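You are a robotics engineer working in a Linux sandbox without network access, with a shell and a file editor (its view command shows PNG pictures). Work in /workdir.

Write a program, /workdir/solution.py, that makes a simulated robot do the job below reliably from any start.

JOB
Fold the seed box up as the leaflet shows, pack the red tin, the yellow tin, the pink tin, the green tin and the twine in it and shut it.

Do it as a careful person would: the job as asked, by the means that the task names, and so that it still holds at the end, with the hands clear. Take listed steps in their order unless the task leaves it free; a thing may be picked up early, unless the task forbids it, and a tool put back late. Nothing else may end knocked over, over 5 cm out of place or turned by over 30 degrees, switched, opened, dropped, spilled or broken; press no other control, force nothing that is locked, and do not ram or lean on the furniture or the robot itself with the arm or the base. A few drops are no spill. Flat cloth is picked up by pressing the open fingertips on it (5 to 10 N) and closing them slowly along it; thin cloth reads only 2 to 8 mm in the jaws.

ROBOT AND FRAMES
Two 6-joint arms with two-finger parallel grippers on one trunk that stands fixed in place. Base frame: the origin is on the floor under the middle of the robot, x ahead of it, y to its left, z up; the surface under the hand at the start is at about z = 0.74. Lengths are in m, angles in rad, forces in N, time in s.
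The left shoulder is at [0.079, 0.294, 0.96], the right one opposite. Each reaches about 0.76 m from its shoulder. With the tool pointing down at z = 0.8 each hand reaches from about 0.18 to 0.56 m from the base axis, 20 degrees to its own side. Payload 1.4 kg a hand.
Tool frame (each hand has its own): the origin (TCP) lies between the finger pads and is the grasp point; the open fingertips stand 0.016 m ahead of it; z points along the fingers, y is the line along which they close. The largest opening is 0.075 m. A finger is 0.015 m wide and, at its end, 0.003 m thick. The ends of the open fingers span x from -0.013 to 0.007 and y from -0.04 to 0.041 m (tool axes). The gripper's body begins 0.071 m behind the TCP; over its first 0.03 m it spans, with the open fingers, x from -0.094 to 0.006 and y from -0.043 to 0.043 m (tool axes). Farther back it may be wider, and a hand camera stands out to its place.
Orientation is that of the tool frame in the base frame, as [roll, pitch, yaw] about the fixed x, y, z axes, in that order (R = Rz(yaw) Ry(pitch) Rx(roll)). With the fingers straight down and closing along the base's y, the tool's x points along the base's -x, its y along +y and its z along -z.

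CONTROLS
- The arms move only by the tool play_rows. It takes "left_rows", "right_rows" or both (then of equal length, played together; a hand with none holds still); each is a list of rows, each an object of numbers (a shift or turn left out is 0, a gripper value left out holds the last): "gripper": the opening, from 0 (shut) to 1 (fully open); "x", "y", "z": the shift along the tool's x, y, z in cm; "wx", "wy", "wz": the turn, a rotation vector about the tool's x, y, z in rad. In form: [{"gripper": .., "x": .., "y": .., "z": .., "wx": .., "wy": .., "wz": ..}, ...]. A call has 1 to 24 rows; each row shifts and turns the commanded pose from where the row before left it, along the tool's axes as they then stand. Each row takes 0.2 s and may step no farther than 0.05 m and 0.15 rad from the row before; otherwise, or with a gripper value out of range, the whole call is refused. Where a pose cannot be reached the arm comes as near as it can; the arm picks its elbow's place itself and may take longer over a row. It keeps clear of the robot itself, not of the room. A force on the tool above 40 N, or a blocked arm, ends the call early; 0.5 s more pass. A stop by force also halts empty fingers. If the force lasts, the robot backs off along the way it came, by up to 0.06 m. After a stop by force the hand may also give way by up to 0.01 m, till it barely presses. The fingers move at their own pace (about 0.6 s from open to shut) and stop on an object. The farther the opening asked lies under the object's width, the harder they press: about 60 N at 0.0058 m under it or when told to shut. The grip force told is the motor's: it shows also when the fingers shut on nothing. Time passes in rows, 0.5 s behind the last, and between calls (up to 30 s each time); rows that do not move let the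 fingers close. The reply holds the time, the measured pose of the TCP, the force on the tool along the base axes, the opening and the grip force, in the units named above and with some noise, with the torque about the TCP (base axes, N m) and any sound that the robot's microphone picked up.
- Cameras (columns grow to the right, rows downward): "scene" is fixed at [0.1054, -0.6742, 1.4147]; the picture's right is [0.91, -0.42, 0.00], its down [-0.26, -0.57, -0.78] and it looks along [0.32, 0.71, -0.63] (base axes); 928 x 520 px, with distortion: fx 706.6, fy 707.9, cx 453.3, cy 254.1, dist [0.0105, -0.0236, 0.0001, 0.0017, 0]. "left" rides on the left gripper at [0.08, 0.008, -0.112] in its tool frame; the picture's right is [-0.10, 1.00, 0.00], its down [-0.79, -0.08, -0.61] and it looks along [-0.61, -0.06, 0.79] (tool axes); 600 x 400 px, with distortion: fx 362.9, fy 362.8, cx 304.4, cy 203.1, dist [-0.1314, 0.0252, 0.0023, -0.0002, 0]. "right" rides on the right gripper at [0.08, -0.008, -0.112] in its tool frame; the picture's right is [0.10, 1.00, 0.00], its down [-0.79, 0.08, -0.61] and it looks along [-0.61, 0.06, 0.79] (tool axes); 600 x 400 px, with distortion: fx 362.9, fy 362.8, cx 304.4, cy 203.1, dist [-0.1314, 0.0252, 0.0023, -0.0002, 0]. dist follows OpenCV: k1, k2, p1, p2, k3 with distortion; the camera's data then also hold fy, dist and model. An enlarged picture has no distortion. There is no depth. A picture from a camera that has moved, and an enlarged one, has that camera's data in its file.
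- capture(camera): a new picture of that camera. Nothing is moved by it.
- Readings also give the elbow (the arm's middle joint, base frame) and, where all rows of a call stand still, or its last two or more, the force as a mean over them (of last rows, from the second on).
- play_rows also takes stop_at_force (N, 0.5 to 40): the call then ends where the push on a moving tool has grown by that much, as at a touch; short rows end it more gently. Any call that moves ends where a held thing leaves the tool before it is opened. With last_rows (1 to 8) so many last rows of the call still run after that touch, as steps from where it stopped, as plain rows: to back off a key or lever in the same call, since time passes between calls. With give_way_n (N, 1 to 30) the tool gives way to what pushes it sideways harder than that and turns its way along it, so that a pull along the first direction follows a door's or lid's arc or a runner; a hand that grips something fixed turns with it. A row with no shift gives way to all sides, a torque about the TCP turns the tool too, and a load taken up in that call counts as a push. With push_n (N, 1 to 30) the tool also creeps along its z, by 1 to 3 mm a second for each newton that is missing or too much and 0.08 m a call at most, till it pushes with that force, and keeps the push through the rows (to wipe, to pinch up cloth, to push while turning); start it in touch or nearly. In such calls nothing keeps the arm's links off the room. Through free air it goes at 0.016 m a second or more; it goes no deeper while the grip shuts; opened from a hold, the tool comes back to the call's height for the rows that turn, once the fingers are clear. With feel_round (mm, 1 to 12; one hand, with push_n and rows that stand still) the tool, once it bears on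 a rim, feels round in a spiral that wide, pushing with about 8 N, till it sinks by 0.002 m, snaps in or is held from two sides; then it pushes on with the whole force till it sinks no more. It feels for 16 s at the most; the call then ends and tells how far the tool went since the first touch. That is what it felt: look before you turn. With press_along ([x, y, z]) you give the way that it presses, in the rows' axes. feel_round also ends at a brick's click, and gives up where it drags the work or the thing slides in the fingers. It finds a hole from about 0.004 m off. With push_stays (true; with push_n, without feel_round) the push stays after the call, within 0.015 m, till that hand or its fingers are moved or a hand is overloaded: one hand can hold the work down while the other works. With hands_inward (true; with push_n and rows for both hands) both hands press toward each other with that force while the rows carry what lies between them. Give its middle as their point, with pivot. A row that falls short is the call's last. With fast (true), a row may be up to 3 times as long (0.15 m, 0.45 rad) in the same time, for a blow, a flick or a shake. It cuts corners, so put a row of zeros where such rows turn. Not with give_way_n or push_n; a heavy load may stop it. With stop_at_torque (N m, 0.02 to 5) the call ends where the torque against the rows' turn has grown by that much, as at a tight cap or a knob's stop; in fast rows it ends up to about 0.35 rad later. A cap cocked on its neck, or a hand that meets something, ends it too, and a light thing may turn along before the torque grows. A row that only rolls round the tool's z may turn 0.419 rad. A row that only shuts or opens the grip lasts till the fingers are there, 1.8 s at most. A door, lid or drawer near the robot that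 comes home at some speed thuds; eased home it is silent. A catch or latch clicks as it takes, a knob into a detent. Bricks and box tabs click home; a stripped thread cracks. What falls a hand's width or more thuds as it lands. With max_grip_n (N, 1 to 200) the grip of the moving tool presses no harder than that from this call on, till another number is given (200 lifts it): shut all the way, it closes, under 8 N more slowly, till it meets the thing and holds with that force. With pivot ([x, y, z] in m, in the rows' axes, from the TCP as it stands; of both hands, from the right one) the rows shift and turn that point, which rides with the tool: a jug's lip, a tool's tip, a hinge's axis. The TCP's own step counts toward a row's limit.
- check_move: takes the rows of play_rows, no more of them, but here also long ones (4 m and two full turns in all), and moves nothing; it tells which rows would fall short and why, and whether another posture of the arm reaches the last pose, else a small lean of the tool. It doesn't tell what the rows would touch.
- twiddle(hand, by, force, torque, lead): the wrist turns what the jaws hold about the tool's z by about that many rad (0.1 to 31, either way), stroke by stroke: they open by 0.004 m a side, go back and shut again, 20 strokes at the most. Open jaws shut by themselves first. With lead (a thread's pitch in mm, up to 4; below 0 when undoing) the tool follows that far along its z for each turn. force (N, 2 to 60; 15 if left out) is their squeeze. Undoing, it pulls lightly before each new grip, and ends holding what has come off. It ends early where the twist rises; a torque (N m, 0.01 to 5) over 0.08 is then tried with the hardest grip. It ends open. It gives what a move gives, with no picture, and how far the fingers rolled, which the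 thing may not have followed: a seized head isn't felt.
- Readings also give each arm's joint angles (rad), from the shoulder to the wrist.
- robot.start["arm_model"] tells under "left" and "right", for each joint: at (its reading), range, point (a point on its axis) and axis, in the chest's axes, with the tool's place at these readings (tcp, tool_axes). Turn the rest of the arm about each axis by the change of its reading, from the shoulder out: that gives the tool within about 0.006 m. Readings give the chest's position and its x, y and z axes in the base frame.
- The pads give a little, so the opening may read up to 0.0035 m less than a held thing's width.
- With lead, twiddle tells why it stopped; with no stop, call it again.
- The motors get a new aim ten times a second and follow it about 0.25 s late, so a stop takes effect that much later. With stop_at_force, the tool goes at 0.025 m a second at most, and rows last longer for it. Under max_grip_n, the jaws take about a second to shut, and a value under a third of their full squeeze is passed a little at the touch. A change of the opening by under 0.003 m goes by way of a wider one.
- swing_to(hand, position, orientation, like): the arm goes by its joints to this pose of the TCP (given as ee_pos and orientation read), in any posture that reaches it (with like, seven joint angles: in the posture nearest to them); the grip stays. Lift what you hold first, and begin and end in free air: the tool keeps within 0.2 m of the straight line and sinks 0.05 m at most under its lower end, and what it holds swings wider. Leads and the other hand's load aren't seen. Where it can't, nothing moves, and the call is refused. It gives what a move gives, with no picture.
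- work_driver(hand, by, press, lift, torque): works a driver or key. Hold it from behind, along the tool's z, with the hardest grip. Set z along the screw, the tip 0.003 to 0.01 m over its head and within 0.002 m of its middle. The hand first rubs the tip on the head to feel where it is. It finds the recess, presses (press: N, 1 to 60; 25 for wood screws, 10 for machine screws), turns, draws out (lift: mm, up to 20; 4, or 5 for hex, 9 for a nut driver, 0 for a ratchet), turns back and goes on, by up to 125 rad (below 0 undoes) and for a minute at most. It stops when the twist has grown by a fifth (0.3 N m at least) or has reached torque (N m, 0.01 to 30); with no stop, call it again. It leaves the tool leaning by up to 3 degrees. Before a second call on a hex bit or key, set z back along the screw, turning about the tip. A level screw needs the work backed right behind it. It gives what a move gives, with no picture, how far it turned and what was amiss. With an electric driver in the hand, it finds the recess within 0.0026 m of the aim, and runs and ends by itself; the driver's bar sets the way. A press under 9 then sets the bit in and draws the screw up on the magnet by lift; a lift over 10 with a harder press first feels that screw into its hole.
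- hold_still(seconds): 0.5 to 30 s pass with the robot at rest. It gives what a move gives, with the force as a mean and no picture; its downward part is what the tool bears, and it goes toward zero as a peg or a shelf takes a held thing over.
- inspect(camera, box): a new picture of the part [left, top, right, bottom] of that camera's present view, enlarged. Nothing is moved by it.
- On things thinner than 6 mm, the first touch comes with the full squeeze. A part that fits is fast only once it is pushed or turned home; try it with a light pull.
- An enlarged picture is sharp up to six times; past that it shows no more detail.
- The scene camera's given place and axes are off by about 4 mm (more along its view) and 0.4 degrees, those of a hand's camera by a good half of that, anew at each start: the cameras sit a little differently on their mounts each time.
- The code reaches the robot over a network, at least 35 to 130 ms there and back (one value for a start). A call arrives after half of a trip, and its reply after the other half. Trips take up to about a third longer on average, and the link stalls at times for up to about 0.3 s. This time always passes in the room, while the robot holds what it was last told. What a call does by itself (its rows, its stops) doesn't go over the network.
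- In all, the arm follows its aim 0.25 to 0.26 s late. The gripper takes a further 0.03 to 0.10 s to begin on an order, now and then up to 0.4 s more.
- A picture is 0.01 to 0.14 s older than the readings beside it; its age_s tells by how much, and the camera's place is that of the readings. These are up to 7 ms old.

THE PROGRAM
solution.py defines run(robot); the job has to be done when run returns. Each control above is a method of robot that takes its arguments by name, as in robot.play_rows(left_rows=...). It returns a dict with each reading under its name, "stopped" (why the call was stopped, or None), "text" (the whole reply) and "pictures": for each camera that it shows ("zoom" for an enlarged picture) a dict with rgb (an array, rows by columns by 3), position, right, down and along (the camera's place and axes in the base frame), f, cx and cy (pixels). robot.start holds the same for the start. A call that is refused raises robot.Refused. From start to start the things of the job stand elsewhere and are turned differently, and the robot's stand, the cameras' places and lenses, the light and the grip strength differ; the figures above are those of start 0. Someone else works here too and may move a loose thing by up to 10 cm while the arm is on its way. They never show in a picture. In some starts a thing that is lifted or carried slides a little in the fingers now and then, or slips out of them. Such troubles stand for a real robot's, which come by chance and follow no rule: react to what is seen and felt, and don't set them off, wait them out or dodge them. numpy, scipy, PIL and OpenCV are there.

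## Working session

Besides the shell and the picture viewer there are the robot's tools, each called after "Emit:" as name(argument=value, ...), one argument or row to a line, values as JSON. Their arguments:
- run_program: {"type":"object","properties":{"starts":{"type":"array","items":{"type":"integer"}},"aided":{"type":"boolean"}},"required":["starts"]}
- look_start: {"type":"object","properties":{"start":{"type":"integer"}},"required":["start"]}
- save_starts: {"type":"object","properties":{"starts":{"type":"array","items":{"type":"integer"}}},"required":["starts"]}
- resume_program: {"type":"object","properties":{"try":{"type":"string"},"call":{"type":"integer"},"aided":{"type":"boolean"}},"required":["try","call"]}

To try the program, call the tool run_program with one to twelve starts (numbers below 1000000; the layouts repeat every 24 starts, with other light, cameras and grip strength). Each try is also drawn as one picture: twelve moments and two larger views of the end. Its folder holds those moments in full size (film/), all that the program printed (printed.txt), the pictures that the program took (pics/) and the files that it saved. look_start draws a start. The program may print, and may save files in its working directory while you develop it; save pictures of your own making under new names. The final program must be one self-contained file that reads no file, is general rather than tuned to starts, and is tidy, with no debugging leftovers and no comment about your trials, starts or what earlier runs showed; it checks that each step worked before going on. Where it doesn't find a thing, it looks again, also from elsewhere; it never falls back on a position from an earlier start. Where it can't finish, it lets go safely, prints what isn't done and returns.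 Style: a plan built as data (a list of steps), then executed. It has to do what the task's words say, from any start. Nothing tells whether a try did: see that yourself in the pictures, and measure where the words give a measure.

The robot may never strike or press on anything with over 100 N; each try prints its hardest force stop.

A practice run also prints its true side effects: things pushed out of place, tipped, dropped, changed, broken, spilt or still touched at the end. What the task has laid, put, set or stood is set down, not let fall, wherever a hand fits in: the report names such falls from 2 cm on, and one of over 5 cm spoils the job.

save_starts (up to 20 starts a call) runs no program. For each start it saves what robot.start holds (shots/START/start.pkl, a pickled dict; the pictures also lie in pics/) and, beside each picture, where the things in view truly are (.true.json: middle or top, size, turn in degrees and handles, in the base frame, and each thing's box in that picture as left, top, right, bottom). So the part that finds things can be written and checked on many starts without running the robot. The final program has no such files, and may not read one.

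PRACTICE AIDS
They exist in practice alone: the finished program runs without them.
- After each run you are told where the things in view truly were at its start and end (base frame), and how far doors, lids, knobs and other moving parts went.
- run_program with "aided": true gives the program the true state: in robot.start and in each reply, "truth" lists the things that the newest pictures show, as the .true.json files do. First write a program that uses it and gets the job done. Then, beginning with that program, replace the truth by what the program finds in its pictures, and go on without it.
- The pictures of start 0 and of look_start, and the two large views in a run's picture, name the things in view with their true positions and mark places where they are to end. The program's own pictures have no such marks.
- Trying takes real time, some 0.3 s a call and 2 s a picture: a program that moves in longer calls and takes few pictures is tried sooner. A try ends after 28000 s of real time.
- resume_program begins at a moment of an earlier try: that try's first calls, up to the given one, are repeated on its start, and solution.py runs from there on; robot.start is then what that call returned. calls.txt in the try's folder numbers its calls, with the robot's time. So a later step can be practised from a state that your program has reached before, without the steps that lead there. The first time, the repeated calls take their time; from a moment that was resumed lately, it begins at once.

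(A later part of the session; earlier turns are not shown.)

```bash
cd /workdir; tail -c +24700 dev/job.py; cat dev/plan.py dev/d1.py
```

```text
0, 0, 30) for v in (-50, -35, -20)]
        crease = self.get_at(self.creases('front', (0, 15, -15)), lambda c: c.approach() + [c.arc(20, 0), c.arc(45, 0), c.held(0, 90), c.held(98, 118)],
                             spots, [{'front': 90}])
        hand = crease.hand
        for _ in range(9):
            crease.follow(self.world)
            if crease.rest[2] > 20 and crease.rest[0] > 35:
                break
            if crease.rest[0] < 9:
                self.bend(crease, 45, 0.45)
                expected = {'front': 18, 'inner': 3}
            else:
                self.engage(crease, 18)
                self.move(hand, *[crease.arc(a, f, speed=0.06) for a, f in zip(np.linspace(crease.rest[0], 46, 4)[1:], (0.7, 1.4, 2))])
                (x, z), _, _ = crease.touch(crease.bent(46), 18)
                slope = crease.bent(46).sum() + 2
                self.move(hand, crease.outer(x, z, 20, slope - 88, (-2, 1), grip=20), crease.held(46, slope, -2, grip=0, rest=4), max_grip_n=50)
                self.move(hand, *[crease.held(*k, speed=0.06) for k in ((40, slope, 3), (30, 68, 4.5), (15, 70, 5), (0, 75, 6), (0, 90, 7))])
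                self.move(hand, *[crease.held(*k, speed=0.08) for k in ((15, 80, 2), (38, 85, -1), (60, 97, -3), (80, 108, -4), (98, 118, -5))])
                self.wait(2)
                self.move(hand, crease.held(80, 108, -2, speed=0.08), crease.held(58, 95, speed=0.08))
                self.move(hand, crease.held(58, 95, grip=65, rest=2), crease.middle(45, 125, 65, -10, speed=0.1), max_grip_n=200)
                expected = {'front': 50, 'inner': 36}
            self.look(hand, expected)
        else:
            raise Trouble('the front wall does not rise')
        self.unpin()

    def roll(self):
        """Rolls the inner wall over the ears, pinches it to the front wall and presses it down till its tabs click."""
        def behind(c, share, **how):
            angles = c.rest + share * ((90, 6, 56) - c.rest)
            place = c.touch(angles, 12)[0] + [3 - 2 * share, 0]
            return c.inner(*place, 65, -20, 4.5 * share * np.array(cos_sin(angles.sum() + 90)), grip=65, **how)

        def approach(c):
            x, z = c.touch(c.rest)[0]
            return [c.inner(x + 20, z + 25, 65, -20, grip=65), c.inner(x + 12, z - 12, 65, -20, speed=0.1)]
        if self.world.fold['front'] > 84 and self.world.fold['inner'] > 75:
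            return
        creases = [c for flip in (1, -1) for c in self.creases('front', (-55 * flip, -40 * flip), (0,), (flip,))]
        spots = [(u, v, abs(u) * 2e-5 + abs(v + 20) * 4e-5) for u in (-30, 0, 30) for v in (-50, -35, -20)]
        crease = self.get_at(creases, lambda c: approach(c) + [c.roll(s, 0) for s in (150, 200, 270)] + [c.palm(0), c.palm(0, 60)], spots, [{'front': 90}], 10)
        crease.follow(self.world)
        hand, arm = crease.hand, self.hands[crease.hand]
        self.move(hand, *approach(crease))
        self.hands.settle([hand], within=0.003, tries=1)
        self.move(hand, *[behind(crease, share, speed=0.06) for share in np.linspace(0, 1, 5)])
        slope, force = 152, 7
        for _ in range(16):
            self.move(hand, crease.roll(slope + 18, force, speed=0.05, rest=1), max_grip_n=50)
            x, z = 1000 * apply(inverse(crease.frame) @ arm.T, arm.point)[::2]
            slope, force = np.degrees(np.arctan2(z - 57, x + 3)) % 360, np.clip(-arm.needed()[2] + 1, 7, 19)
            if slope > 213:
                break
        else:
            raise Trouble('the inner wall does not go over the ears')
        keys = [crease.roll(s, 14, speed=0.1, rest=rest) for s, rest in ((245, 0), (258, 0), (270, 10))]
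        for key in keys:
            key.grip = 0
        self.move(hand, *keys)
        self.hands.heard = ''
        for _ in range(5):
            if self.seat(crease):
                break
        self.move(hand, crease.palm(26, grip=18, rest=4), max_grip_n=12)
        self.move(hand, crease.palm(3, grip=45, rest=2), crease.palm(0, 60, speed=0.1), max_grip_n=200)
        if 'click' not in self.hands.heard:
            self.world.fold.update(front=60, top=40, inner=75)
            raise Trouble('the tabs do not click into their slots')
        self.world.fold.update({name: 90 for name in PANELS if 'side' in name or name.endswith('ear')}, top=88)
        self.look(hand, {'front': 89, 'inner': 92}, back=False)
        self.unpin()
        if self.world.fold['front'] < 84 or self.world.fold['inner'] < 75:
            raise Trouble('the front wall does not hold')

    def seat(self, crease):
        """Pinches the rolled wall flat, presses on its top and eases the pinch; tells whether the tabs have clicked."""
        hand, arm = crease.hand, self.hands[crease.hand]
        self.move(hand, crease.middle(-3.5, 17, 10, push=(0, -3), grip=0, speed=0.06, rest=6), max_grip_n=55)
        opening = 1000 * arm.width + 3
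        self.move(hand, crease.middle(1.5 - opening / 2, 17, opening, push=(0, -4), grip=opening, rest=3))
        self.move(hand, crease.palm(4, speed=0.05, rest=1), crease.palm(10, rest=1), crease.palm(18, rest=1), crease.palm(26, rest=4))
        for squeeze in (35, 11, 8, 6, 0) * 2:
            if 'click' in self.hands.heard:
                return True
            if squeeze:
                self.move(hand, crease.palm(27, grip=0, rest=7), max_grip_n=squeeze)
            else:
                self.move(hand, *[crease.palm(27, sway=sway, grip=14, rest=2) for sway in (4, -4, 4, -4, 0)])
        if 'click' not in self.hands.heard:
            self.move(hand, crease.palm(3, grip=14, rest=2))
        return 'click' in self.hands.heard

    def wing(self, name):
        sign = 1 if 'far' in name else -1
        spots = [(sign * u, v, abs(u - 30) * 2e-5 + abs(v + 215) * 5e-5) for u in (-20, 10, 40) for v in (-255, -240, -185, -165, -145)]
        self.raise_panel(name, (-215, -200, -230), spots, 1.0, 168, 80)

    def flap(self):
        """Lifts the lid by its flap, takes the flap in the jaws and lays the lid down again under it."""
        spots = [(u, v, abs(u) * 2e-5 + abs(v + 50) * 4e-5) for u in (-30, 0, 30) for v in (-50, -20, 10)]
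        crease = self.get_at(self.creases('back', (0, 25, -25)), lambda c: c.approach() + [c.arc(20, 0), c.arc(50, 0), c.held(57, 65), c.held(9, 95), c.held(9, 122)],
                             spots, [{'back': 60}])
        hand = crease.hand
        for _ in range(6):
            crease.follow(self.world)
            if crease.rest[2] > 50:
                break
            if crease.touch(crease.rest)[0][1] < 22:
                self.bend(crease, 32, 0.25)
                expected = {'back': 4, 'lid': 4, 'flap': 0}
            else:
                self.engage(crease, 18)
                self.move(hand, *[crease.arc(a, f, speed=0.09) for a, f in zip(np.linspace(crease.rest[0], 50, 5)[1:], (0.3, 0.5, 0.7, 0.8))])
                (x, z), _, _ = crease.touch(crease.bent(50), 18)
                angle, slope = 50 + 0.74 * crease.bent(50)[1], crease.bent(50).sum()
                self.move(hand, crease.outer(x, z, 20, slope - 90, (-1, 0.5), grip=20), crease.held(angle, slope, -1, grip=0, rest=4), max_grip_n=50)
                self.move(hand, *[crease.held(*k, speed=0.1) for k in ((50, 70, 0.5), (38, 75, 1), (26, 80, 1.5), (16, 88, 1.5), (10, 100, 2), (9, 122, 2))])
                self.wait(3)
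                self.move(hand, *[crease.held(*k, speed=0.1) for k in ((14, 110, 1), (22, 92, 0))])
                key = crease.held(22, 92, grip=50, rest=2)
                self.move(hand, key, Key(pose(key.T[:3, :3], key.T[:3, 3] + 0.06 * UP), speed=0.1), max_grip_n=200)
                expected = {'back': 15, 'lid': 8, 'flap': 62}
            self.look(hand, expected)
        else:
            raise Trouble('the flap does not stay up')
        self.unpin()

    def grasp_room(self, hand, name, foot, bearing, pitch, opening):
        """The room (m) that a hand has when it comes down round a thing that stands at this foot."""
        arm, frames = self.hands[hand], self.world.frames()
        (q, reach), (_, above) = (arm.joints(grasp(foot, bearing, pitch, height).T) for height in (0, CARRY))
        if min(reach, above) < 0.03:
            return -1.0
        centres, radii = shape = balls(arm, q, opening / 1000)
        others = np.array([place for other, place in self.world.feet().items() if other != name])
        beside, over = cdist(centres[:, :2], others[:, :2]) - 0.0215, centres[:, 2:] - others[:, 2] - 0.022
        goods = np.min(np.hypot(np.maximum(beside, 0), np.maximum(over, 0)) - radii[:, None])
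        del frames['floor']
        return min(reach / 10, goods + 0.003, self.world.gap_to_room(shape, picking=True), self.world.gap_to_box(shape, frames) + 0.002)

    def plan_carry(self, name, spots, pitches):
        """The hand, its bearing and pitch at the thing and at its new place, and that place; None if there is no way."""
        foot, best = self.world.feet()[name], (0.0, None)

        def stance(hand, foot, pitch, opening):
            natural = np.degrees(np.arctan2(*(foot - SHOULDER[hand])[1::-1]))
            return max((min(self.grasp_room(hand, name, foot, natural + turn, pitch, opening), 0.008) - 1e-5 * abs(turn) - self.whim() / 3, natural + turn, pitch)
                       for turn in range(-90, 91, 15))
        for hand, pitch in product(HANDS, pitches):
            room, *take = stance(hand, foot, pitch, 60)
            for rank, place in enumerate(spots):
                cost = 2e-4 * rank + 2e-5 * abs(pitch - 20)
                if room - cost > best[0]:
                    there, *put = stance(hand, apply(self.world.box, place), pitch, 44)
                    best = max(best, (min(room, there) - cost, (hand, take, put, place)), key=lambda b: b[0])
        if DEV: print('carry', name, round(1000 * best[0], 1), best[1] and f'{best[1][0]} {np.round(best[1][1])} {np.round(best[1][2])} {1000 * best[1][3][:2]}')
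        return best[1] if best[0] > 0.003 else None

    def carry_over(self, hand, start, end):
        """Takes a held thing from over one place to over another, as low as the box allows; both are (foot, bearing, pitch)."""
        arm, frames, ways = self.hands[hand], self.world.frames(), []
        gate = apply(self.world.box, [0.15, 0.01, 0])
        for rise, feet in product((12, 30, 50, 70), ([start[0], end[0]], [start[0], gate, end[0]])):
            lengths = np.r_[0, np.cumsum(np.linalg.norm(np.diff(feet, axis=0), axis=1))]
            keys, room = [], 0.014
            for length in np.linspace(0, lengths[-1], 3 + int(lengths[-1] / 0.03))[1:]:
                foot = np.array([np.interp(length, lengths, part) for part in np.transpose(feet)])
                height = CARRY + rise * min(1, length / 0.03, (lengths[-1] - length) / 0.03)
                keys.append(grasp(foot, np.interp(length, lengths[[0, -1]], (start[1], end[1])), start[2], height, speed=0.15))
                q, reach = arm.joints(keys[-1].T)
                hand_shape, thing = balls(arm, q, arm.width), (foot + height / 1000 * UP + TIN_RIM, 0.004)
                room = min(room, reach / 2, self.world.gap_to_box(hand_shape, frames), self.world.gap_to_box(thing, frames), self.world.gap_to_room(hand_shape))
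            ways.append((room - 5e-5 * rise - 0.005 * lengths[-1], keys))
        if DEV: print('way', [round(1000 * w[0]) for w in ways])
        self.move(hand, *max(ways, key=lambda way: way[0])[1])

    def pick_up(self, hand, name, foot, *stance):
        self.router.go(**{hand: grasp(foot, *stance, CARRY).T})
        self.move(hand, grasp(foot, *stance, 45, grip=60, speed=0.08), grasp(foot, *stance, 24, speed=0.05))
        self.hands.settle([hand], within=0.0015, tries=2)
        self.move(hand, grasp(foot, *stance, 5, speed=0.04))
        self.hands.settle([hand], within=0.0015, tries=1)
        self.move(hand, grasp(foot, *stance, speed=0.02))
        self.move(hand, grasp(foot, *stance, grip=0, rest=6), max_grip_n=40)
        if abs(self.hands[hand].width + 0.001 - GOODS[name][1]) > 0.004:
            raise Trouble(f'the {name} is not in the fingers')
        self.move(hand, grasp(foot, *stance, 15, speed=0.04), grasp(foot, *stance, CARRY, speed=0.08))

    def set_down(self, hand, foot, *stance):
        self.move(hand, grasp(foot, *stance, 28, speed=0.06))
        self.hands.settle([hand], within=0.002, tries=1)
        self.move(hand, grasp(foot, *stance, 6, speed=0.04), grasp(foot, *stance, -1, speed=0.02), grasp(foot, *stance, -1, push=(0, 0, -3), rest=2))
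        self.move(hand, grasp(foot, *stance, -1, push=(0, 0, -1), grip=50, rest=3), grasp(foot, *stance, 25, speed=0.05),
                  grasp(foot, *stance, CARRY + 10, speed=0.1), grasp(foot, *stance, CARRY + 10, grip=75, rest=2), max_grip_n=200)

    def carry(self, name, hand, take, put, place):
        """Looks closely at a thing, picks it up and sets it down in the box; if the box has strayed, puts the thing back."""
        arm, before = self.hands[hand], self.world.feet()[name]
        self.open_to(hand, 75)
        self.router.go(**{other_hand(hand): None})
        foot = self.world.goods[name] = self.eyes.sight(hand, name, before, take[0])
        self.world.packed.pop(name, None)
        if np.linalg.norm(foot - before) > 0.012:
            raise Moved(f'the {name} has shifted')
        target = apply(self.world.box, place)
        self.pick_up(hand, name, foot, *take)
        try:
            self.carry_over(hand, (foot, *take), (target, *put))
            self.hands.settle([hand], within=0.003, tries=1)
            fit = self.eyes.track(hand, [], False, most=1)
            if fit:
                self.eyes.accept(fit)
            else:
                self.look(other_hand(hand), back=False)
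        except Trouble:
            here = np.r_[apply(arm.T, [0, 0, 0.008])[:2], foot[2]]
            if arm.width > 0.03 and self.hands.reading[hand + '_finger_force'] > 10:
                self.router.go(**{other_hand(hand): None})
                self.carry_over(hand, (here, *put), (foot, *take))
                self.set_down(hand, foot, *take)
            else:
                self.world.goods[name] = here
            raise
        target = self.world.goods[name] = apply(self.world.box, place)
        self.set_down(hand, target, *put)
        self.world.goods[name] = self.eyes.sight(hand, name, target, put[0])
        place = apply(inverse(self.world.box), self.world.goods[name])
        if abs(place[0]) > 0.066 or not -0.048 < place[1] < 0.034:
            raise Trouble(f'the {name} is not well inside the box')
        self.world.packed[name] = place

    def pack(self, name):
        """Brings a thing to a free corner of the box, by way of its middle if need be; the last one stays there."""
        self.touched = []
        for _ in range(2):
            taken = np.array([place for other, place in self.world.packed.items() if other != name] + [np.ones(3)])
            corners = [place for place in CORNERS if cdist([place], taken).min() > 0.035]
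            direct = corners and self.plan_carry(name, corners, (20, 28, 36, 12, 44))
            plan = direct or self.plan_carry(name, [MIDDLE], (20, 28, 36, 12, 44, 52))
            if not plan:
                raise Trouble(f'the hands cannot bring the {name} into the box')
            self.carry(name, *plan)
            if direct or not corners:
                break

    def shut(self):
        """One hand pushes the lid over and backs the box; the other straddles the lid's front edge and leads the flap in."""
        def behind(c, back, lid, reach, opening=0, lean=35, force=(0, 0), off=2, **how):
            place = 51.2 * np.array(cos_sin(back)) + reach * np.array(cos_sin(back + lid)) + (1.5 + off) * np.array(cos_sin(back + lid - 90))
            return c.inner(*place, opening, -lean, force, grip=opening, **how)

        def over(c):
            back, lid = c.rest[:2]
            return [behind(c, back, lid, reach, 0, 30, off=off) for reach, off in ((200, 0), (175, 22), (130, 18))]

        def pin(c, height, force=0, **how):
            return c.middle(-3 + 0.5 * height, 54 + height, 0, -42, (-0.3 * force, -force), grip=0, **how)

        def on_flap(c, slope, flap, lean, force=0, down=0, farther=0, height=0, **how):
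            (a, b), (d, e) = cos_sin(slope), cos_sin(slope - flap)
            place = np.array([-153.2 - farther, 51.2 + height]) + 143.2 * np.array([a, b]) + 27 * np.array([d, e]) + 1.5 * np.array([-e, d])
            return c.outer(*place, 38, -lean, (-force, -down), grip=38, **how)

        def on_lid(c, slope, force=0, opening=70, lean=8, height=0, **how):
            place = np.array([-153.2, 52.7 + height]) + 110 * np.array(cos_sin(slope))
            return c.inner(*place, opening, -lean, (0, -force), grip=opening, **how)
        self.touched = ['back', 'lid', 'flap']
        rear, _ = self.arrange([(cost, c.hand, over(c) + [behind(c, 52, 40, 130), behind(c, 80, 25, 30, 56, 45), behind(c, 90, 70, 35, 50, 50)], c)
                                for cost, c in self.creases('back', (0, 25, -25)) if c.hand == 'right'], [], [])
        fore, _ = self.arrange([(cost, c.hand, [pin(c, 0), pin(c, 70), on_flap(c, 40, 60, 12, height=30), on_flap(c, 14, 105, 30), on_lid(c, 0)], c)
                                for cost, c in self.creases('front', (0, 25, -25)) if c.hand == 'left'], [], [])
        for hand in HANDS:
            self.open_to(hand, 0)
        self.router.go(left=pin(fore, 70).T, right=over(rear)[0].T)
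        self.look('right')
        for crease in (rear, fore):
            crease.follow(self.world)
        self.move('left', pin(fore, 20, speed=0.1), pin(fore, 6, speed=0.04))
        self.hands.settle(['left'], within=0.002, tries=2)
        self.move('left', pin(fore, -1, speed=0.015), pin(fore, -1, 3, rest=1), pin(fore, -1, 6), pin(fore, -1, 12, rest=1))
        back, lid = rear.rest[:2]
        self.move('right', *over(rear), *[behind(rear, back + s * (56 - back), lid + s * (34 - lid), 130, speed=0.08) for s in np.linspace(0, 1, 5)])
        for k in ((62, 32, 100, 0, 35, (-1, 0)), (68, 28, 70, 30, 40, (-1.5, 0)), (76, 24, 45, 56, 45, (-2, 0)), (86, 22, 32, 56, 50, (-3, -0.5)),
                  (90, 32, 32, 56, 50, (-3.5, -2)), (90, 44, 35, 56, 50, (-3, -3)), (90, 56, 38, 56, 50, (-2, -5.5)), (90, 56, 40, 56, 50, (-1, -5.5))):
            self.move('right', behind(rear, *k, speed=0.06, rest=1))
        self.move('left', pin(fore, -1, 5), pin(fore, 0, rest=1), pin(fore, 20, speed=0.08), fore.middle(70, 110, 0, -35), on_flap(fore, 38, 62, 12, height=45))
        self.look('left', {'back': 90, 'lid': 52, 'flap': self.world.fold['flap']})
        for crease in (rear, fore):
            crease.follow(self.world)
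        slope, flap = 180 - self.world.fold['lid'] - self.world.fold['back'], self.world.fold['flap']
        rest = flap
        x, z = 1000 * apply(inverse(rear.frame) @ self.hands['right'].T, self.hands['right'].point)[::2]
        opening = np.clip((1.5 - x) / cos_sin(50)[0], 30, 70)

        def backing(force, down, drop=0, **how):
            return rear.outer(1.5, z - opening * cos_sin(50)[1] - drop, opening, -50, (-force, -down), grip=opening, **how)
        self.move('right', backing(1, 5, rest=2))
        self.move('left', on_flap(fore, slope, flap, 12, height=10, speed=0.06))
        self.hands.settle(['left'], within=0.002, tries=2)
        snap(self, 0.16)
        self.move('left', on_flap(fore, slope, flap, 12, speed=0.04), on_flap(fore, 30, flap + 8, 15, 0.5, 1.5, speed=0.04))
        force, down, shift = 1.0, 2.0, 0.0

        def lead(steps, farther=0):
            nonlocal force, down, shift
            for step in steps:
                self.hands.move({'left': [on_flap(fore, *step, force, down, shift + farther, speed=0.03, rest=1)], 'right': [backing(force, 3, 3)]})
                force = np.clip(np.mean([-c.frame[:3, 0] @ self.hands[c.hand].needed() for c in (fore, rear)]) + 0.4, 1, 8)
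                down = np.clip(0.3 - self.hands['left'].needed()[2], 1, down + 1.5)
                shift = np.clip(1000 * rear.frame[:3, 0] @ (self.hands['right'].tip - apply(self.hands['right'].goal, TIP)), -4, 4)
                rep(self, 'left'); rep(self, 'right')
            return 1000 * (self.hands['left'].tip - apply(self.hands['left'].goal, TIP))[2]
        lead([(27, 82, 19), (25, 95, 24)])
        for farther in (0, 3, 6, 9):
            lead([(23, 105, 28), (22, 108, 30)], farther)
            light = down
            if lead([(18, 109, 30), (14, 106, 30), (14, 106, 30)], farther) < 3.5:
                break
            down = light
        else:
            raise Trouble('the flap does not go in')
        lead([(12, 101, 27)], farther / 2)
        snap(self, 0.16)
        self.hands.move({'left': [on_lid(fore, 11, down, 38, 12, speed=0.08), on_lid(fore, 11, down, 44, -5, speed=0.08), on_lid(fore, 9, down, 70, -5, rest=2)], 'right': [backing(1, 2, 6)]})
        rep(self, 'left'); rep(self, 'right')
        for slope, force in ((4, 5), (0, 7), (0, 10)):
            self.move('left', on_lid(fore, slope, force, speed=0.04, rest=2))
        snap(self, 0.16)
        self.wait(4)
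        self.hands.move({'left': [on_lid(fore, 0, 3), on_lid(fore, 0, rest=1), on_lid(fore, 0, height=70, speed=0.06)],
                         'right': [backing(0, 0, 6, rest=1), rear.outer(15, z - opening * cos_sin(50)[1] + 10, opening, -50), rear.outer(35, 110, opening, -50)]})
        self.wait(5)
        self.look('left', {'back': 90, 'lid': 90}, back=False)
        if self.world.fold['back'] + self.world.fold['lid'] < 175:
            raise Trouble('the lid does not stay shut')
PLAN = [
    ('find the flat box and the goods', Job.survey),
    ('far side up', Job.side, 'far side'),
    ('slide the box to where its walls can be folded', Job.place, 'walls'),
    ('near side up', Job.side, 'near side'),
    *[(name + ' in', Job.ear, name) for name in ('far front ear', 'near front ear', 'far back ear', 'near back ear')],
    ('front wall up', Job.front),
    ('inner wall rolled over the ears', Job.roll),
    ('near wing up', Job.wing, 'near wing'),
    ('slide the box to where its lid can be folded', Job.place, 'lid'),
    ('far wing up', Job.wing, 'far wing'),
    ('lid flap up', Job.flap),
    *[('pack the ' + name, Job.pack, name) for name in GOODS],
    ('lid over and flap tucked in', Job.shut),
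]
def run(robot): dev_run(robot,PLAN)
```

```bash
cd /workdir; cat dev/dbg.py dev/box.py dev/world.py
```

```text
import pickle, time, builtins, os, glob, traceback
TRIES=3; DEV=True
_LOG=open('log.txt','w')
def print(*a,**k): builtins.print(*a,file=_LOG,flush=True)
np.set_printoptions(precision=1, suppress=True, linewidth=200)
TNAMES={'left side':'far side','right side':'near side','left front ear':'far front ear','left back ear':'far back ear','right front ear':'near front ear','right back ear':'near back ear','front wall':'front','wall top':'top','inner wall':'inner','back wall':'back','lid':'lid','lid flap':'flap','left lid wing':'far wing','right lid wing':'near wing'}
short=lambda n:n if ' ' not in n else ''.join(w[0] for w in n.split()).upper()
LAST={}; GAUGE=[np.eye(4)]
def true_folds(r): return {TNAMES[t['name'][9:]]:t['now'] for t in r.get('truth') or [] if t['name'].startswith('seed box') and t['name'][9:] in TNAMES}
def true_box(r):
    b={t['name']:t for t in r.get('truth') or []}.get('seed box')
    return None if b is None else box_frame(b['centre'][0],b['centre'][1],np.radians(b['yaw']-180))
def tr(r):
    out=[]; T={t['name']:t for t in r.get('truth') or []}; b=T.get('seed box')
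    if b:
        s=f"box {b['centre'][0]*1000:.0f} {b['centre'][1]*1000:.0f} {b['yaw']%360-180:.0f}"+(f" tilt {b['tilt']}" if b['tilt'] else '')
        if LAST.get('box')!=s: out.append(s); LAST['box']=s
    for n,a in true_folds(r).items():
        if abs(LAST.get(n,0)-a)>1.0: out.append(f"{short(n)}={a:.0f}"); LAST[n]=a
    for n in GOODS:
        if n in T:
            c=np.array(T[n]['centre'])*1000
            if n in LAST and np.abs(c-LAST[n]).max()>2.5: out.append(f"{n.split()[0]} {c.round().astype(int)}"+(f" tilt {T[n]['tilt']}" if T[n]['tilt']>3 else '')); LAST[n]=c
            LAST.setdefault(n,c)
    return ' '.join(out)
def rep(J,h,label=''):
    H=J.hands; B=J.world.box; a=H[h]; t=apply(inverse(B)@a.T,a.point)*1000; g=apply(inverse(B)@a.goal,a.point)*1000
    f=lambda v:' '.join(f'{x:.0f}' for x in v).replace('-0 ','0 ')
    print(f"[{H.reading['time_s']:.0f}]{label} {h[0].upper()} {f(t)} e {f(t-g)} w{a.width*1000:.1f}/{H.reading[h+'_finger_force']:.0f} n {f(B[:3,:3].T@a.needed())} |",tr(H.reading),*[l for l in H.reading['text'].split('\n') if 'click' in l or 'thud' in l])
def keep(E,view,reply):
    E.reply=reply; v=copy.copy(view); n=len(glob.glob('v*.pkl'))
    pickle.dump(dict(view=vars(v),box=E.world.box,fold=dict(E.world.fold),true_box=true_box(reply),true_fold=true_folds(reply),truth=reply.get('truth'),time=E.hands.reading['time_s'],errors={h:E.hands[h].error for h in HANDS}),open(f'v{n:03}.pkl','wb'))
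def report_survey(E,n):
    b=true_box(E.reply)
    if b is not None: GAUGE[0]=E.world.box@inverse(b); e=inverse(b)@E.world.box; print('survey',n,'shots; gauge',(1000*e[:2,3]).round(1),np.degrees(yaw_of(e)).round(1),tr(E.reply))
def report_look(E):
    r=E.reply; b=true_box(r); s=''
    if b is not None: e=inverse(GAUGE[0]@b)@E.world.box; s=f'err {1000*e[0,3]:.0f} {1000*e[1,3]:.0f} {np.degrees(yaw_of(e)):.0f}'
    print(f"look v{len(glob.glob('v*.pkl'))-1}",s,*[f'{short(n)}:{E.world.fold[n]:.0f}/{a:.0f}' for n,a in true_folds(r).items() if abs(E.world.fold[n]-a)>3.5],'|',tr(r))
def report_good(E,name,seen):
    t={t['name']:t for t in E.reply.get('truth') or []}.get(name)
    print(f"good v{len(glob.glob('v*.pkl'))-1}",name,seen and round(float(seen[1]),2),t and seen and (1000*(seen[0]-apply(GAUGE[0],t['centre']))[:2]).round(),'|',tr(E.reply))
def snap(J,r=0.22,c=(0,0,0.03)):
    v=SCENE[0]; p=apply(J.world.box,c); u=v.project(p); k=r*v.f[0]/np.linalg.norm(p-v.T[:3,3])
    try: J.robot.inspect(camera='scene',box=[int(max(0,u[0]-k)),int(max(0,u[1]-k*.56)),int(min(927,u[0]+k)),int(min(519,u[1]+k*.56))])
    except Exception: pass
SCENE=[]
class Counted:
    def __init__(s,robot,n=0): s.r=robot; s.n=n; s.start=robot.start; s.Refused=robot.Refused
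    def __getattr__(s,k):
        def f(**a): s.n+=1; return getattr(s.r,k)(**a)
        return f
def dev_run(robot,plan,until=99):
    here=os.path.basename(os.getcwd()); st=here.split('start')[-1]; first=0; t=robot.start['time_s']; R=Counted(robot)
    if t>0:
        def key(p): return abs(float(p.split('_')[-1][:-4])-t)
        best=min(sorted(glob.glob(f'/workdir/runs/*_start{st}/ck_*.pkl'))[::-1],key=key); c=pickle.load(open(best,'rb')); print('resume',best,t)
        R.start=c['start']; R.n=c['n']; J=Job(R); first=c['step']; GAUGE[0]=c['gauge']
        for h in HANDS: vars(J.hands[h]).update(c['arms'][h])
        vars(J.world).update(c['world']); J.world.clutter=J.world.clutter.astype(np.float32); vars(J).update(c['job']); J.hands.take(robot.start)
    else: J=Job(R)
    SCENE.append(View(R.start['pictures']['scene']))
    for k,(title,step,*args) in enumerate(plan):
        if k<first or k>=until: continue
        print('==',k,title); t0=time.process_time(); fails=0; attempt=0
        while fails<TRIES:
            try:
                J.setbacks=attempt; attempt+=1
                if attempt>1: J.recover()
                step(J,*args); break
            except (Trouble,robot.Refused) as e:
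                fails+=0.5 if isinstance(e,Moved) else 1; print('TROUBLE',traceback.extract_tb(e.__traceback__)[1:4].__repr__().replace('FrameSummary file ','').replace(os.getcwd(),'').replace('solution.py, line ','').replace('/','')[-120:],str(e)[:200],'|',tr(J.hands.reading)); snap(J)
            except Exception: print('TROUBLE',traceback.format_exc()[-700:]); return
        else: print('GIVEN UP'); return
        J.hands.take(R.hold_still(seconds=0.5))
        job={k:v for k,v in vars(J).items() if k not in('robot','hands','world','router','eyes')}
        pickle.dump(dict(start=R.start,n=R.n,step=k+1,gauge=GAUGE[0],arms={h:vars(J.hands[h]) for h in HANDS},world={**vars(J.world),'clutter':J.world.clutter.astype(np.float16)},job=job),open(f"ck_{k+1}_{J.hands.reading['time_s']}.pkl",'wb'))
        print(f"-- call {R.n} t {J.hands.reading['time_s']:.0f} cpu {time.process_time()-t0:.0f}")
    if until>len(plan): J.router.go(left=None,right=None); snap(J,0.16); print('DONE')
# The blank in its own frame (mm): u across it (far side positive), v toward the front wall, w up.
CARD = 0.003
MID = TABLE + CARD / 2


def mirrored(points):
    return [(-u, v) for u, v in points]


def both_halves(points):
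    return points + mirrored(points)[::-1]


def make_panels():
    panels = {
        'floor': (None, (0, 0), (1, 0), both_halves([(96.5, -76.5), (96.5, 76.5)])),
        'front': ('floor', (0, 76.6), (1, 0), both_halves([(97, 76.6), (97, 127.8)])),
        'top': ('front', (0, 127.8), (1, 0), both_halves([(93.5, 127.8), (93.5, 134.2)])),
        'inner': ('top', (0, 134.2), (1, 0), both_halves([(93.5, 134.2), (91.5, 184)])),
        'back': ('floor', (0, -76.6), (-1, 0), both_halves([(97, -127.8), (97, -76.6)])),
        'lid': ('back', (0, -127.8), (-1, 0), both_halves([(92.5, -271), (92.5, -127.8)])),
        'flap': ('lid', (0, -271), (-1, 0), both_halves([(74, -314.5), (86, -271)])),
    }
    ear = [(100, 73.3), (146, 73.3), (146, 114), (137, 132), (100, 132)]
    wing = [(92.5, -265), (134.5, -249), (134.5, -182), (123, -159), (109, -141.5), (92.5, -133.5)]
    for s, name in ((1, 'far'), (-1, 'near')):
        def put(points, t=1):
            return [(s * u, t * v) for u, v in points][::s * t]
        side = name + ' side'
        panels[side] = ('floor', (96.5 * s, 0), (0, -s), put([(96.5, -73.3), (148, -73.3), (148, 73.3), (96.5, 73.3)]))
        panels[name + ' front ear'] = (side, (0, 73.3), (1, 0), put(ear))
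        panels[name + ' back ear'] = (side, (0, -73.3), (-1, 0), put(ear, -1))
        panels[name + ' wing'] = ('lid', (92.5 * s, 0), (0, -s), put(wing))
    return {k: (parent, np.array([*p, 0]) / 1000, np.array([*a, 0.0]), np.array(outline, float) / 1000)
            for k, (parent, p, a, outline) in panels.items()}


PANELS = make_panels()


def panel_frames(T, angles):
    """The place of each panel's flat coordinates, for a box at T with these fold angles (rad)."""
    frames = {}
    for name, (parent, point, axis, _) in PANELS.items():
        if parent is None:
            frames[name] = T
        else:
            R = rot(axis, angles.get(name, 0.0))
            frames[name] = frames[parent] @ pose(R, point - R @ point)
    return frames


def box_frame(x, y, yaw):
    return pose(rz(yaw), [x, y, MID])


def moved(box, change):
    return box @ box_frame(*change) @ pose(np.eye(3), [0, 0, -MID])


def yaw_of(T):
    return np.arctan2(T[1, 0], T[0, 0])
def gap_between(first, second):
    return np.min(cdist(first[0], second[0]) - first[1][:, None] - second[1])


def gap_between_arms(first, second):
    """The room between two arms, less the distance that the robot itself keeps round its links."""
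    links = first[1][:, None] > 0.035, second[1] > 0.035
    return np.min(cdist(first[0], second[0]) - first[1][:, None] - second[1] - np.where(links[0] | links[1], 0.05, 0.005))


def make_edges(outline):
    along = np.roll(outline, -1, 0) - outline
    normals = np.c_[along[:, 1], -along[:, 0]] / np.linalg.norm(along, axis=1)[:, None]
    return normals, np.sum(normals * outline, 1)


EDGES = {name: make_edges(panel[3]) for name, panel in PANELS.items()}


def beyond_outline(name, points):
    normals, offsets = EDGES[name]
    return np.max(points[..., :2] @ normals.T - offsets, -1)


CELL = 0.005
GRID = np.stack(np.meshgrid(np.arange(0.1, 0.9, CELL), np.arange(-0.6, 0.7, CELL), [TABLE], indexing='ij'), -1)[:, :, 0]


class World:
    """What is known of the box and of what else stands on the table."""

    def __init__(self):
        self.box = box_frame(0.33, 0.1, 0)
        self.fold = dict.fromkeys(PANELS, 0.0)
        self.goods, self.packed = {}, {}
        self.clutter = np.ones((2, 2, 2))

    def frames(self, **changes):
        return panel_frames(self.box, {k: np.radians(changes.get(k, a)) for k, a in self.fold.items()})

    def feet(self):
        return {**self.goods, **{name: apply(self.box, place) for name, place in self.packed.items()}}

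    def gap_to_box(self, shape, frames):
        centres, radii = shape
        gap = 1.0
        for name, F in frames.items():
            local = apply(inverse(F), centres)
            gap = min(gap, np.min(np.hypot(np.maximum(beyond_outline(name, local), 0), local[:, 2]) - radii))
        return gap - CARD / 2

    def gap_to_room(self, shape, picking=False):
        centres, radii = shape
        table = (centres[:, 2] - radii)[FINGER_BALLS:] - TABLE
        return min(gap_to_robot(shape), table.min(), np.min((self.to_clutter(centres) - radii)[FINGER_BALLS * picking:]))

    def furnish(self, heights):
        solid = heights[..., None] > CELL * np.arange(80)
        self.clutter = (ndi.distance_transform_edt(~solid) * CELL).astype(np.float32)

    def to_clutter(self, points):
        return ndi.map_coordinates(self.clutter, np.moveaxis((points - GRID[0, 0]) / CELL, -1, 0), order=1, mode='nearest')


def resting_joints(hand):
    return np.array([0.7 if hand == 'left' else -0.5, 0.05, 0.05, 1.3, 0.0, 0.0])


class Router:
    """Finds ways through free air for the arms."""

    def __init__(self, hands, world):
        self.hands, self.world = hands, world

    def gap(self, arm, q, frames, other):
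        shape = balls(arm, q, arm.width)
        return min(self.world.gap_to_box(shape, frames), self.world.gap_to_room(shape), gap_between_arms(shape, other),
                   np.min(shape[0][:, 2] - shape[1]) - TABLE)

    def way(self, hand, start, end, other_joints):
        """Joint places that lead an arm from start to end, clear of everything; None if none is found."""
        arm, partner = self.hands[hand], self.hands[other_hand(hand)]
        frames, other = self.world.frames(), balls(partner, other_joints, partner.width)
        ends = [(forward(hand, q), self.gap(arm, q, frames, other)) for q in (start, end)]
        if gap_between_arms(balls(arm, end, arm.width), other) < 0:
            return None

        def free(a, b):
            for s in sorted(np.linspace(0, 1, 3 + int(np.abs((b - a) * [3, 3, 3, 2, 2, 1]).max() / 0.08)), key=lambda s: abs(s - 0.5)):
                q = a + s * (b - a)
                place = forward(hand, q)[:3, 3]
                need = min([0.03] + [gap - 0.002 + 0.15 * np.linalg.norm(place - T[:3, 3]) for T, gap in ends])
                if self.gap(arm, q, frames, other) < need:
                    return False
            return True

        def raised(q, height):
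            T = forward(hand, q)
            inward = (SHOULDER[hand] - T[:3, 3]) * [1, 1, 0]
            for share in (0, 0.1, 0.2):
                joints, room = solve_joints(hand, pose(T[:3, :3], T[:3, 3] + height * UP + share * inward))
                if room > 0:
                    return joints
            return q
        if free(start, end):
            return [end]
        lifts = [(raised(start, h), raised(end, h)) for h in (0.04, 0.09, 0.16)]
        for a, b in lifts:
            for places in ([b], [a], [a, b]):
                if all(map(free, [start] + places, places + [end])):
                    return places + [end]
        outs = [a for a, _ in lifts if free(start, a)][-1:]
        ins = [b for _, b in lifts if free(b, end)][-1:]
        chance = np.random.default_rng(0)
        for n in range(80):
            via = (start + end) / 2 + chance.random() * (resting_joints(hand) - (start + end) / 2) + chance.normal(0, 0.3, 6)
            via = np.clip(via, Q_LOW + 0.2, Q_HIGH - 0.2)
            if solve_joints(hand, forward(hand, via))[1] > 0.1 and self.gap(arm, via, frames, other) > 0.03:
                a, b = (outs if n % 2 else []), (ins if n % 4 < 2 else [])
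                if free(([start] + a)[-1], via) and free(via, (b + [end])[0]):
                    return a + [via] + b + [end]
        return None

    def go(self, **targets):
        """Brings hands to poses (None: to rest), one after the other; a hand without a target steps aside if need be."""
        goals = {h: resting_joints(h) if T is None else self.hands[h].joints(T)[0] for h, T in targets.items()}
        moves = list(goals.items())
        rests = [(h, resting_joints(h)) for h in HANDS]
        orders = [moves, moves[::-1]] + [[r] + m for r in rests for m in (moves, moves[::-1])] + [rests + moves, rests[::-1] + moves]
        for order in orders:
            places, legs = {h: self.hands[h].aim for h in HANDS}, []
            for hand, q in order:
                if np.abs(q - places[hand]).max() > 0.01:
                    legs.append((hand, self.way(hand, places[hand], q, places[other_hand(hand)])))
                    places[hand] = q
                    if legs[-1][1] is None:
                        break
            else:
                for hand, way in legs:
                    self.hands.travel(hand, way)
                return
        raise Trouble('no free way for the arms')
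```

```bash
cd /workdir; cat dev/eyes.py; dev/sm 058 0 1 2 3 4 5 6 7 8 9 10 11
```

```text
class Moved(Trouble):
    """A thing is not where it was."""


class Eyes:
    """Takes pictures with the hands' cameras and keeps the world up to date from them."""

    def __init__(self, robot, hands, world, router):
        self.robot, self.hands, self.world, self.router = robot, hands, world, router
        self.lenses = {h: View(robot.start['pictures'][h]) for h in HANDS}
        self.mounts = {h: inverse(read_pose(h, robot.start)) @ self.lenses[h].T for h in HANDS}
        self.chance = np.random.default_rng(1)

    def outlook(self, hand, q):
        """What a hand's camera would have in view with the arm's joints at q."""
        arm, view = self.hands[hand], copy.copy(self.lenses[hand])
        view.posture = hand, q, arm.side.copy(), self.mounts[hand]
        view.T = camera_pose(*view.posture, arm.error)
        view.free = uncovered(view, [balls(a, q if a is arm else a.q, a.width) for a in self.hands.arm.values()])
        return view

    def picture(self, hand):
        reply = self.robot.capture(camera=hand)
        taken = View(reply['pictures'][hand])
        view = self.outlook(hand, solve_joints(hand, taken.T @ inverse(self.mounts[hand]))[0])
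        view.rgb = taken.rgb
        if DEV: keep(self, view, reply)
        return view

    def viewpoint(self, hand, target, R, distance):
        """The joints with which the camera has the target in the free, upper half of its picture; None if there is no room."""
        arm, partner = self.hands[hand], self.hands[other_hand(hand)]
        q, reach = arm.joints(pose(R, target - R @ apply(self.mounts[hand], distance * unit([0, -0.25, 1]))))
        if reach > 0.1 and self.router.gap(arm, q, self.world.frames(), balls(partner, partner.q, partner.width)) > 0.025:
            return q
        return None

    def viewpoints(self, hand, target, scatter, distances, count):
        """Viewpoints drawn by chance, half of them with the hand turned much as it is now."""
        found, draw = [], self.chance.uniform
        for n in range(12 * count):
            R = attitude(draw(-130, 130), draw(-25, 25), draw(-25, 25)) if n % 2 else from_rotvec(draw(-0.6, 0.6, 3)) @ self.hands[hand].T[:3, :3]
            q = self.viewpoint(hand, target + draw(-1, 1, 3) * scatter, R, draw(*distances)) if R[2, 2] < -0.7 else None
            if q is not None and forward(hand, q)[2, 3] > TABLE + 0.5 * distances[0]:
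                found.append(q)
            if len(found) == count:
                break
        return found

    def go_to_first(self, hand, choices):
        """Takes the hand to the first of these joint places that a free way leads to, and leaves the other hand alone."""
        for q in choices[:6]:
            way = self.router.way(hand, self.hands[hand].aim, q, self.hands[other_hand(hand)].q)
            if way:
                with suppress(Short):
                    self.hands.travel(hand, way)
                    return True
        return False

    def track(self, hand, unsure, wide, most=3):
        """The fit to as many pictures, each from where it tells most, as it takes to be sure; None if nothing fits."""
        tracker, arm, fit = Tracker(self.world, unsure), self.hands[hand], None
        for count in range(most):
            if count or wide or most > 1 and tracker.doubts([self.outlook(hand, arm.q)])[0] > 0.03:
                _, panels, corners = tracker.corners(tracker.box, tracker.angles)
                target = corners[panels == panels[-1]].mean(0) * 0.7 + corners[panels == 0].mean(0) * 0.3
                choices = self.viewpoints(hand, target, np.array([0.05, 0.05, 0]), (0.28, 0.36) if wide else (0.17, 0.3), 24)
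                costs = tracker.doubts([self.outlook(hand, q) for q in choices]) * [1 + 0.1 * np.abs(q - arm.q).max() for q in choices]
                if not self.go_to_first(hand, [choices[k] for k in np.argsort(costs)]) and count:
                    break
            tracker.add(self.picture(hand))
            fit, lead = tracker.fit(wide and tracker.box is self.world.box)
            if fit.share > 0.65:
                tracker.box, tracker.angles = fit.box, fit.angles
            doubt = tracker.doubts([None])[0]
            if DEV: print(f'  view {count} {"wide" * wide} share {fit.share:.2f} score {fit.score:.0f} lead {lead:.0f} doubt {1000 * doubt:.1f}', {short(n): round(fit.angles[NAMES.index(n)]) for n in unsure})
            if fit.share > 0.75 and lead > 8 and doubt < 0.003 and count >= bool(unsure):
                break
        return fit if fit.share > 0.68 and doubt < 0.008 else None

    def accept(self, fit):
        change = inverse(self.world.box) @ fit.box
        self.world.box, self.world.fold = fit.box, dict(zip(NAMES, fit.angles))
        if DEV: report_look(self)
        if np.linalg.norm(change[:2, 3]) > 0.015 or abs(yaw_of(change)) > 0.1:
            raise Moved('the box has shifted')

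    def look(self, hand, expected=None, back=True):
        """Finds the box's place, and the angles of the panels that are expected to have changed."""
        arm, unsure = self.hands[hand], list(expected or ())
        self.world.fold.update(expected or {})
        home = arm.aim - PLAY * arm.side
        for wide in (False, True, True):
            fit = self.track(hand, unsure, wide)
            if fit:
                break
        else:
            raise Trouble('the box does not look as expected')
        self.accept(fit)
        if back and np.abs(arm.aim - home).max() > 0.02 and not self.go_to_first(hand, [home]):
            raise Trouble('no free way back to the work')

    def first_look(self, hand, x, y, yaw):
        """The flat blank's place as one picture from above shows it, or None."""
        self.router.go(**{hand: at_tip(attitude(yaw, -12), [x, y, 0.97]), other_hand(hand): None})
        view = self.picture(hand)
        box = search_blank(view)
        placed = place_camera(view, box)
        return placed and view.T @ inverse(placed[0])

    def spread_viewpoints(self, hand, count):
        """Views of the blank in postures as unlike each other as the arm allows."""
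        found, draw = [], self.chance.uniform
        for _ in range(600):
            target = apply(self.world.box, [draw(-0.06, 0.06), draw(-0.2, 0.1), 0])
            q = self.viewpoint(hand, target, attitude(draw(-130, 130), draw(-25, 20), draw(-25, 25)), draw(0.22, 0.3))
            if q is not None and forward(hand, q)[2, 3] > TABLE + 0.13 and solve_joints(hand, forward(hand, q))[1] > 0.17:
                found.append(q)
        chosen = found[:1]
        while len(chosen) < min(count, len(found)):
            chosen.append(max(found, key=lambda q: min(np.linalg.norm((q - c) * [2, 2, 2, 1.5, 1.5, 0.6]) for c in chosen)))
        return sorted(chosen, key=lambda q: q[5])

    def overview(self, hand, x, y, turn=0):
        """A picture of a place of the table from high above, or None where the hand cannot get there."""
        bearing = np.degrees(np.arctan2(y - SHOULDER[hand][1], x - SHOULDER[hand][0])) + turn
        choices = [self.viewpoint(hand, np.array([x, y, TABLE]), attitude(bearing, pitch), distance)
                   for distance, pitch in product((0.34, 0.3, 0.26), (-10, 0, 10, 20, 30, 45))]
        if self.go_to_first(hand, [q for q in choices if q is not None and forward(hand, q)[2, 3] > TABLE + 0.14]):
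            return self.picture(hand)
        return None

    def survey(self):
        """Finds the flat blank, learns from pictures of it how the arms differ from their readings, and maps the table."""
        for place in (('left', 0.28, 0.1, 0), ('right', 0.28, -0.05, 0), ('left', 0.3, 0.25, 0), ('left', 0.35, 0.1, -60), ('right', 0.35, 0, 60)):
            first = self.first_look(*place)
            if first is not None:
                break
        else:
            raise Trouble('the flat box was not found')
        box = self.world.box = box_frame(*first[:2, 3], yaw_of(first))
        views, around = [], {'left': ((0.66, 0.05), (0.66, 0.28), (0.45, 0.45)), 'right': ((0.66, 0.0), (0.64, -0.2), (0.42, -0.3))}
        for hand in HANDS[::-1]:
            self.router.go(**{other_hand(hand): None})
            views += [self.picture(hand) for q in self.spread_viewpoints(hand, 9) if self.go_to_first(hand, [q])]
            views += filter(None, [self.overview(hand, *spot) for spot in around[hand]])
        last = self.first_look(*place)
        if last is None or np.linalg.norm((last - first)[:2, 3]) > 0.005 or abs(yaw_of(last) - yaw_of(first)) > 0.03:
            raise Moved('the flat box has shifted')
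        shots = [(view.posture, *placed) for view in views for placed in [place_camera(view, box)] if placed]
        if min(sum(shot[0][0] == hand for shot in shots) for hand in HANDS) < 5:
            raise Trouble('too few pictures show the flat box')
        errors, self.world.box = calibrate(shots, box)
        for hand in HANDS:
            self.hands[hand].error = errors[hand]
        for view in views:
            view.T = camera_pose(*view.posture, errors[view.posture[0]])
        for name in GOODS:
            sightings = list(filter(None, [spot(view, name, (0.6, 0.03, SHELF), 0.36) for view in views[9:]]))
            self.world.goods[name] = max(sightings, key=lambda s: s[1])[0] if sightings else self.search(name)
        self.world.furnish(clutter_heights(bare_table(views, self.world.box), np.array(list(self.world.goods.values()))))
        if DEV: report_survey(self, len(shots))

    def sight(self, hand, name, foot, bearing):
        """Where a thing stands, by a close look at the place where it should be, or else by a search."""
        choices = [self.viewpoint(hand, foot + 0.02 * UP, attitude(bearing, pitch), distance)
                   for pitch, distance in product((8, 18, 28), (0.21, 0.25, 0.3))]
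        seen = self.go_to_first(hand, [q for q in choices if q is not None]) and spot(self.picture(hand), name, foot, 0.03)
        if DEV: report_good(self, name, seen or None)
        return seen[0] if seen else self.search(name, foot)

    def search(self, name, around=None):
        """Looks for a thing from above: where it was, then all over the table."""
        box = self.world.box[:2, 3]
        places = [(0.6, 0.15), (0.6, -0.1), box, (0.45, 0.3), (0.45, -0.2), (0.25, 0.2), (0.25, -0.1), (0.7, 0.3), (0.7, -0.2)]
        for n, (x, y) in enumerate(([] if around is None else [around[:2]] * 3) + places):
            hand = 'right' if y < 0 else 'left'
            self.router.go(**{other_hand(hand): None})
            view = self.overview(hand, x, y, (0, 35, -35)[n % 3])
            seen = view and spot(view, name, (x, y, SHELF), 0.3)
            if seen:
                return seen[0]
        raise Trouble(f'the {name} was not found')
## 0: 0:102 
   (1) [<1668 in side>, <1578 in raise_panel>, <1572 in get_at>] right  (row 16: the arm would meet the other arm; short by 0.028 m and 0.087 rad) | 
1:103 2:31 3:133 4:46 5:51 6:49 7:50 8:81 
   (9) [<1768 in roll>, <1787 in seat>, <1431 in move>] stopped in row 3 (left hand): the held thing left the tool | box 381 126 10

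   (9) [<1768 in roll>, <1784 in seat>, <1431 in move>] stopped in row 3 (left hand): the held thing left the tool | box 393 92 10 inner=74 top=15 front=9

   (9) [<1774 in roll>] the tabs do not click into their slots | 
GIVEN UP
## 1: 0:102 1:78 2:30 3:78 4:48 5:45 6:46 7:49 8:152 
   (9) [<1768 in roll>, <1787 in seat>, <1431 in move>] stopped in row 2 (left hand): the held thing left the tool | box 369 241 1 inner=119 top=51

   (9) [<1768 in roll>, <1787 in seat>, <1431 in move>] stopped in row 6 (left hand): the held thing left the tool | box 371 194 2 inner=71 top=24 front=0

   (9) [<1774 in roll>] the tabs do not click into their slots | 
GIVEN UP
## 2: 0:103 1:236 2:28 3:73 4:50 5:47 6:50 7:44 8:156 
   (9) [<1755 in roll>, <1431 in move>, <439 in move>] stopped in row 2 (left hand): the held thing left the tool | box 368 34 2 NFE=90 inner=110 top=15 front=89 NS=83 FS=83

   (9) [<1768 in roll>, <1787 in seat>, <1431 in move>] stopped in row 9 (left hand): the held thing left the tool | box 368 46 1

   (9) [<1768 in roll>, <1794 in seat>, <1431 in move>] stopped in row 2 (left hand): the force on the tool passed its limit at 40 N (the readings are from after the stop) | box 368 48 5 NF
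GIVEN UP
## 3: 0:104 1:74 2:24 3:85 4:48 5:44 6:50 7:45 8:133 9:63 10:136 11:30 12:80 13:96 14:31 15:27 16:27 17:34 18:26 
   (19) [<2027 in shut>] the flap does not go in | 

   (19) [<2039 in shut>, <1428 in look>, <1198 in look>] the box has shifted | 

   (19) [<1993 in shut>, <1428 in look>, <1197 in look>] the box does not look as expected | box 381 9 -19 lid=76 red [314   7 753] yellow [331  47 753] pink [437  11 753] green [429 -31 753

   (19) [<1981 in shut>, <1428 in look>, <1198 in look>] the box has shifted | 
GIVEN UP
## 4: 0:100 1:122 2:24 3:78 4:46 5:45 6:55 7:46 
   (8) [<1706 in front>, <1574 in get_at>, <1511 in pin>] stopped in row 8 (right hand): the arm was blocked (hand on something outside) | 

   (8) [<1706 in front>, <1574 in get_at>, <1511 in pin>] stopped in row 8 (right hand): the arm was blocked (hand on something outside) | 

   (8) [<1706 in front>, <1574 in get_at>, <1511 in pin>] stopped in row 8 (right hand): the arm was blocked (hand on something outside) | box 366 248 2
GIVEN UP
## 5: 0:98 1:72 2:32 3:87 4:47 5:43 6:52 7:43 8:94 9:74 10:74 11:2 12:76 13:129 14:33 15:27 16:39 17:29 18:26 
   (19) [<2027 in shut>] the flap does not go in | 

   (19) [<2021 in shut>, <2013 in lead>, <439 in move>] stopped in row 2 (left hand): the held thing left the tool | box 377 100 1 flap=94 lid=75

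   (19) [<2041 in shut>] the lid does not stay shut | 
GIVEN UP
## 6: 0:101 1:76 2:25 3:74 4:47 5:43 6:45 7:43 8:195 
   (9) [<1768 in roll>, <1787 in seat>, <1431 in move>] stopped in row 5 (left hand): the held thing left the tool | box 372 127 -4 inner=121 top=56

   (9) [<1765 in roll>, <1431 in move>, <439 in move>] stopped in row 4 (right hand): the force on the tool passed its limit at 40 N (the readings are from after the stop) | box 368 117 -5 

   (9) [<1774 in roll>] the tabs do not click into their slots | 
GIVEN UP
## 7: 0:101 
   (1) [<1668 in side>, <1585 in raise_panel>, <1528 in lift_edge>] stopped in row 4 (right hand): the arm was blocked (hand on something outside) | box 294 17 -24 FS=7
1:130 2:29 
   (3) [<1668 in side>, <1585 in raise_panel>, <1523 in lift_edge>] stopped in row 4 (left hand): the force on the tool passed its limit at 40 N (the readings are from after the stop) | 
3:125 4:52 5:45 6:50 7:52 8:150 
   (9) [<1747 in roll>, <1568 in get_at>, <1490 in arrange>] the hands cannot get at the box where it lies | 

   (9) [<1747 in roll>, <1568 in get_at>, <1490 in arrange>] the hands cannot get at the box where it lies | 

   (9) [<1747 in roll>, <1568 in get_at>, <1490 in arrange>] the hands cannot get at the box where it lies | 
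GIVEN UP
## 8: 0:101 1:188 2:26 3:79 4:45 5:46 6:46 7:41 8:92 9:60 
   (10) [<1802 in wing>, <1590 in raise_panel>, <1428 in look>] no free way back to the work | 
10:192 11:25 12:75 13:127 14:32 15:34 16:30 17:55 18:30 19:106 DONE
## 9: 0:106 
   (1) [<1668 in side>, <1578 in raise_panel>, <1574 in get_at>] stopped in row 8 (right hand): the arm was blocked (hand on something outside) | 

   (1) [<1668 in side>, <1578 in raise_panel>, <1574 in get_at>] stopped in row 8 (right hand): the arm was blocked (hand on something outside) | 

   (1) [<1668 in side>, <1578 in raise_panel>, <1574 in get_at>] stopped in row 8 (right hand): the arm was blocked (hand on something outside) | 
GIVEN UP
## 10: 0:100 1:72 2:27 3:108 4:48 5:43 6:47 7:43 8:93 9:62 10:78 11:24 12:148 13:126 14:33 15:35 16:35 17:33 18:30 19:107 DONE
## 11: 0:100 1:71 2:26 3:76 4:44 
   (5) [<1687 in ear>, <618 in go>, <444 in travel>] right  (row 2: the arm would meet the other arm; short by 0.005 m and 0.0 rad) | 
5:71 6:52 7:43 
   (8) [<1730 in front>] the front wall does not rise | 

   (8) [<1730 in front>] the front wall does not rise | 

   (8) [<1730 in front>] the front wall does not rise | 
GIVEN UP
```

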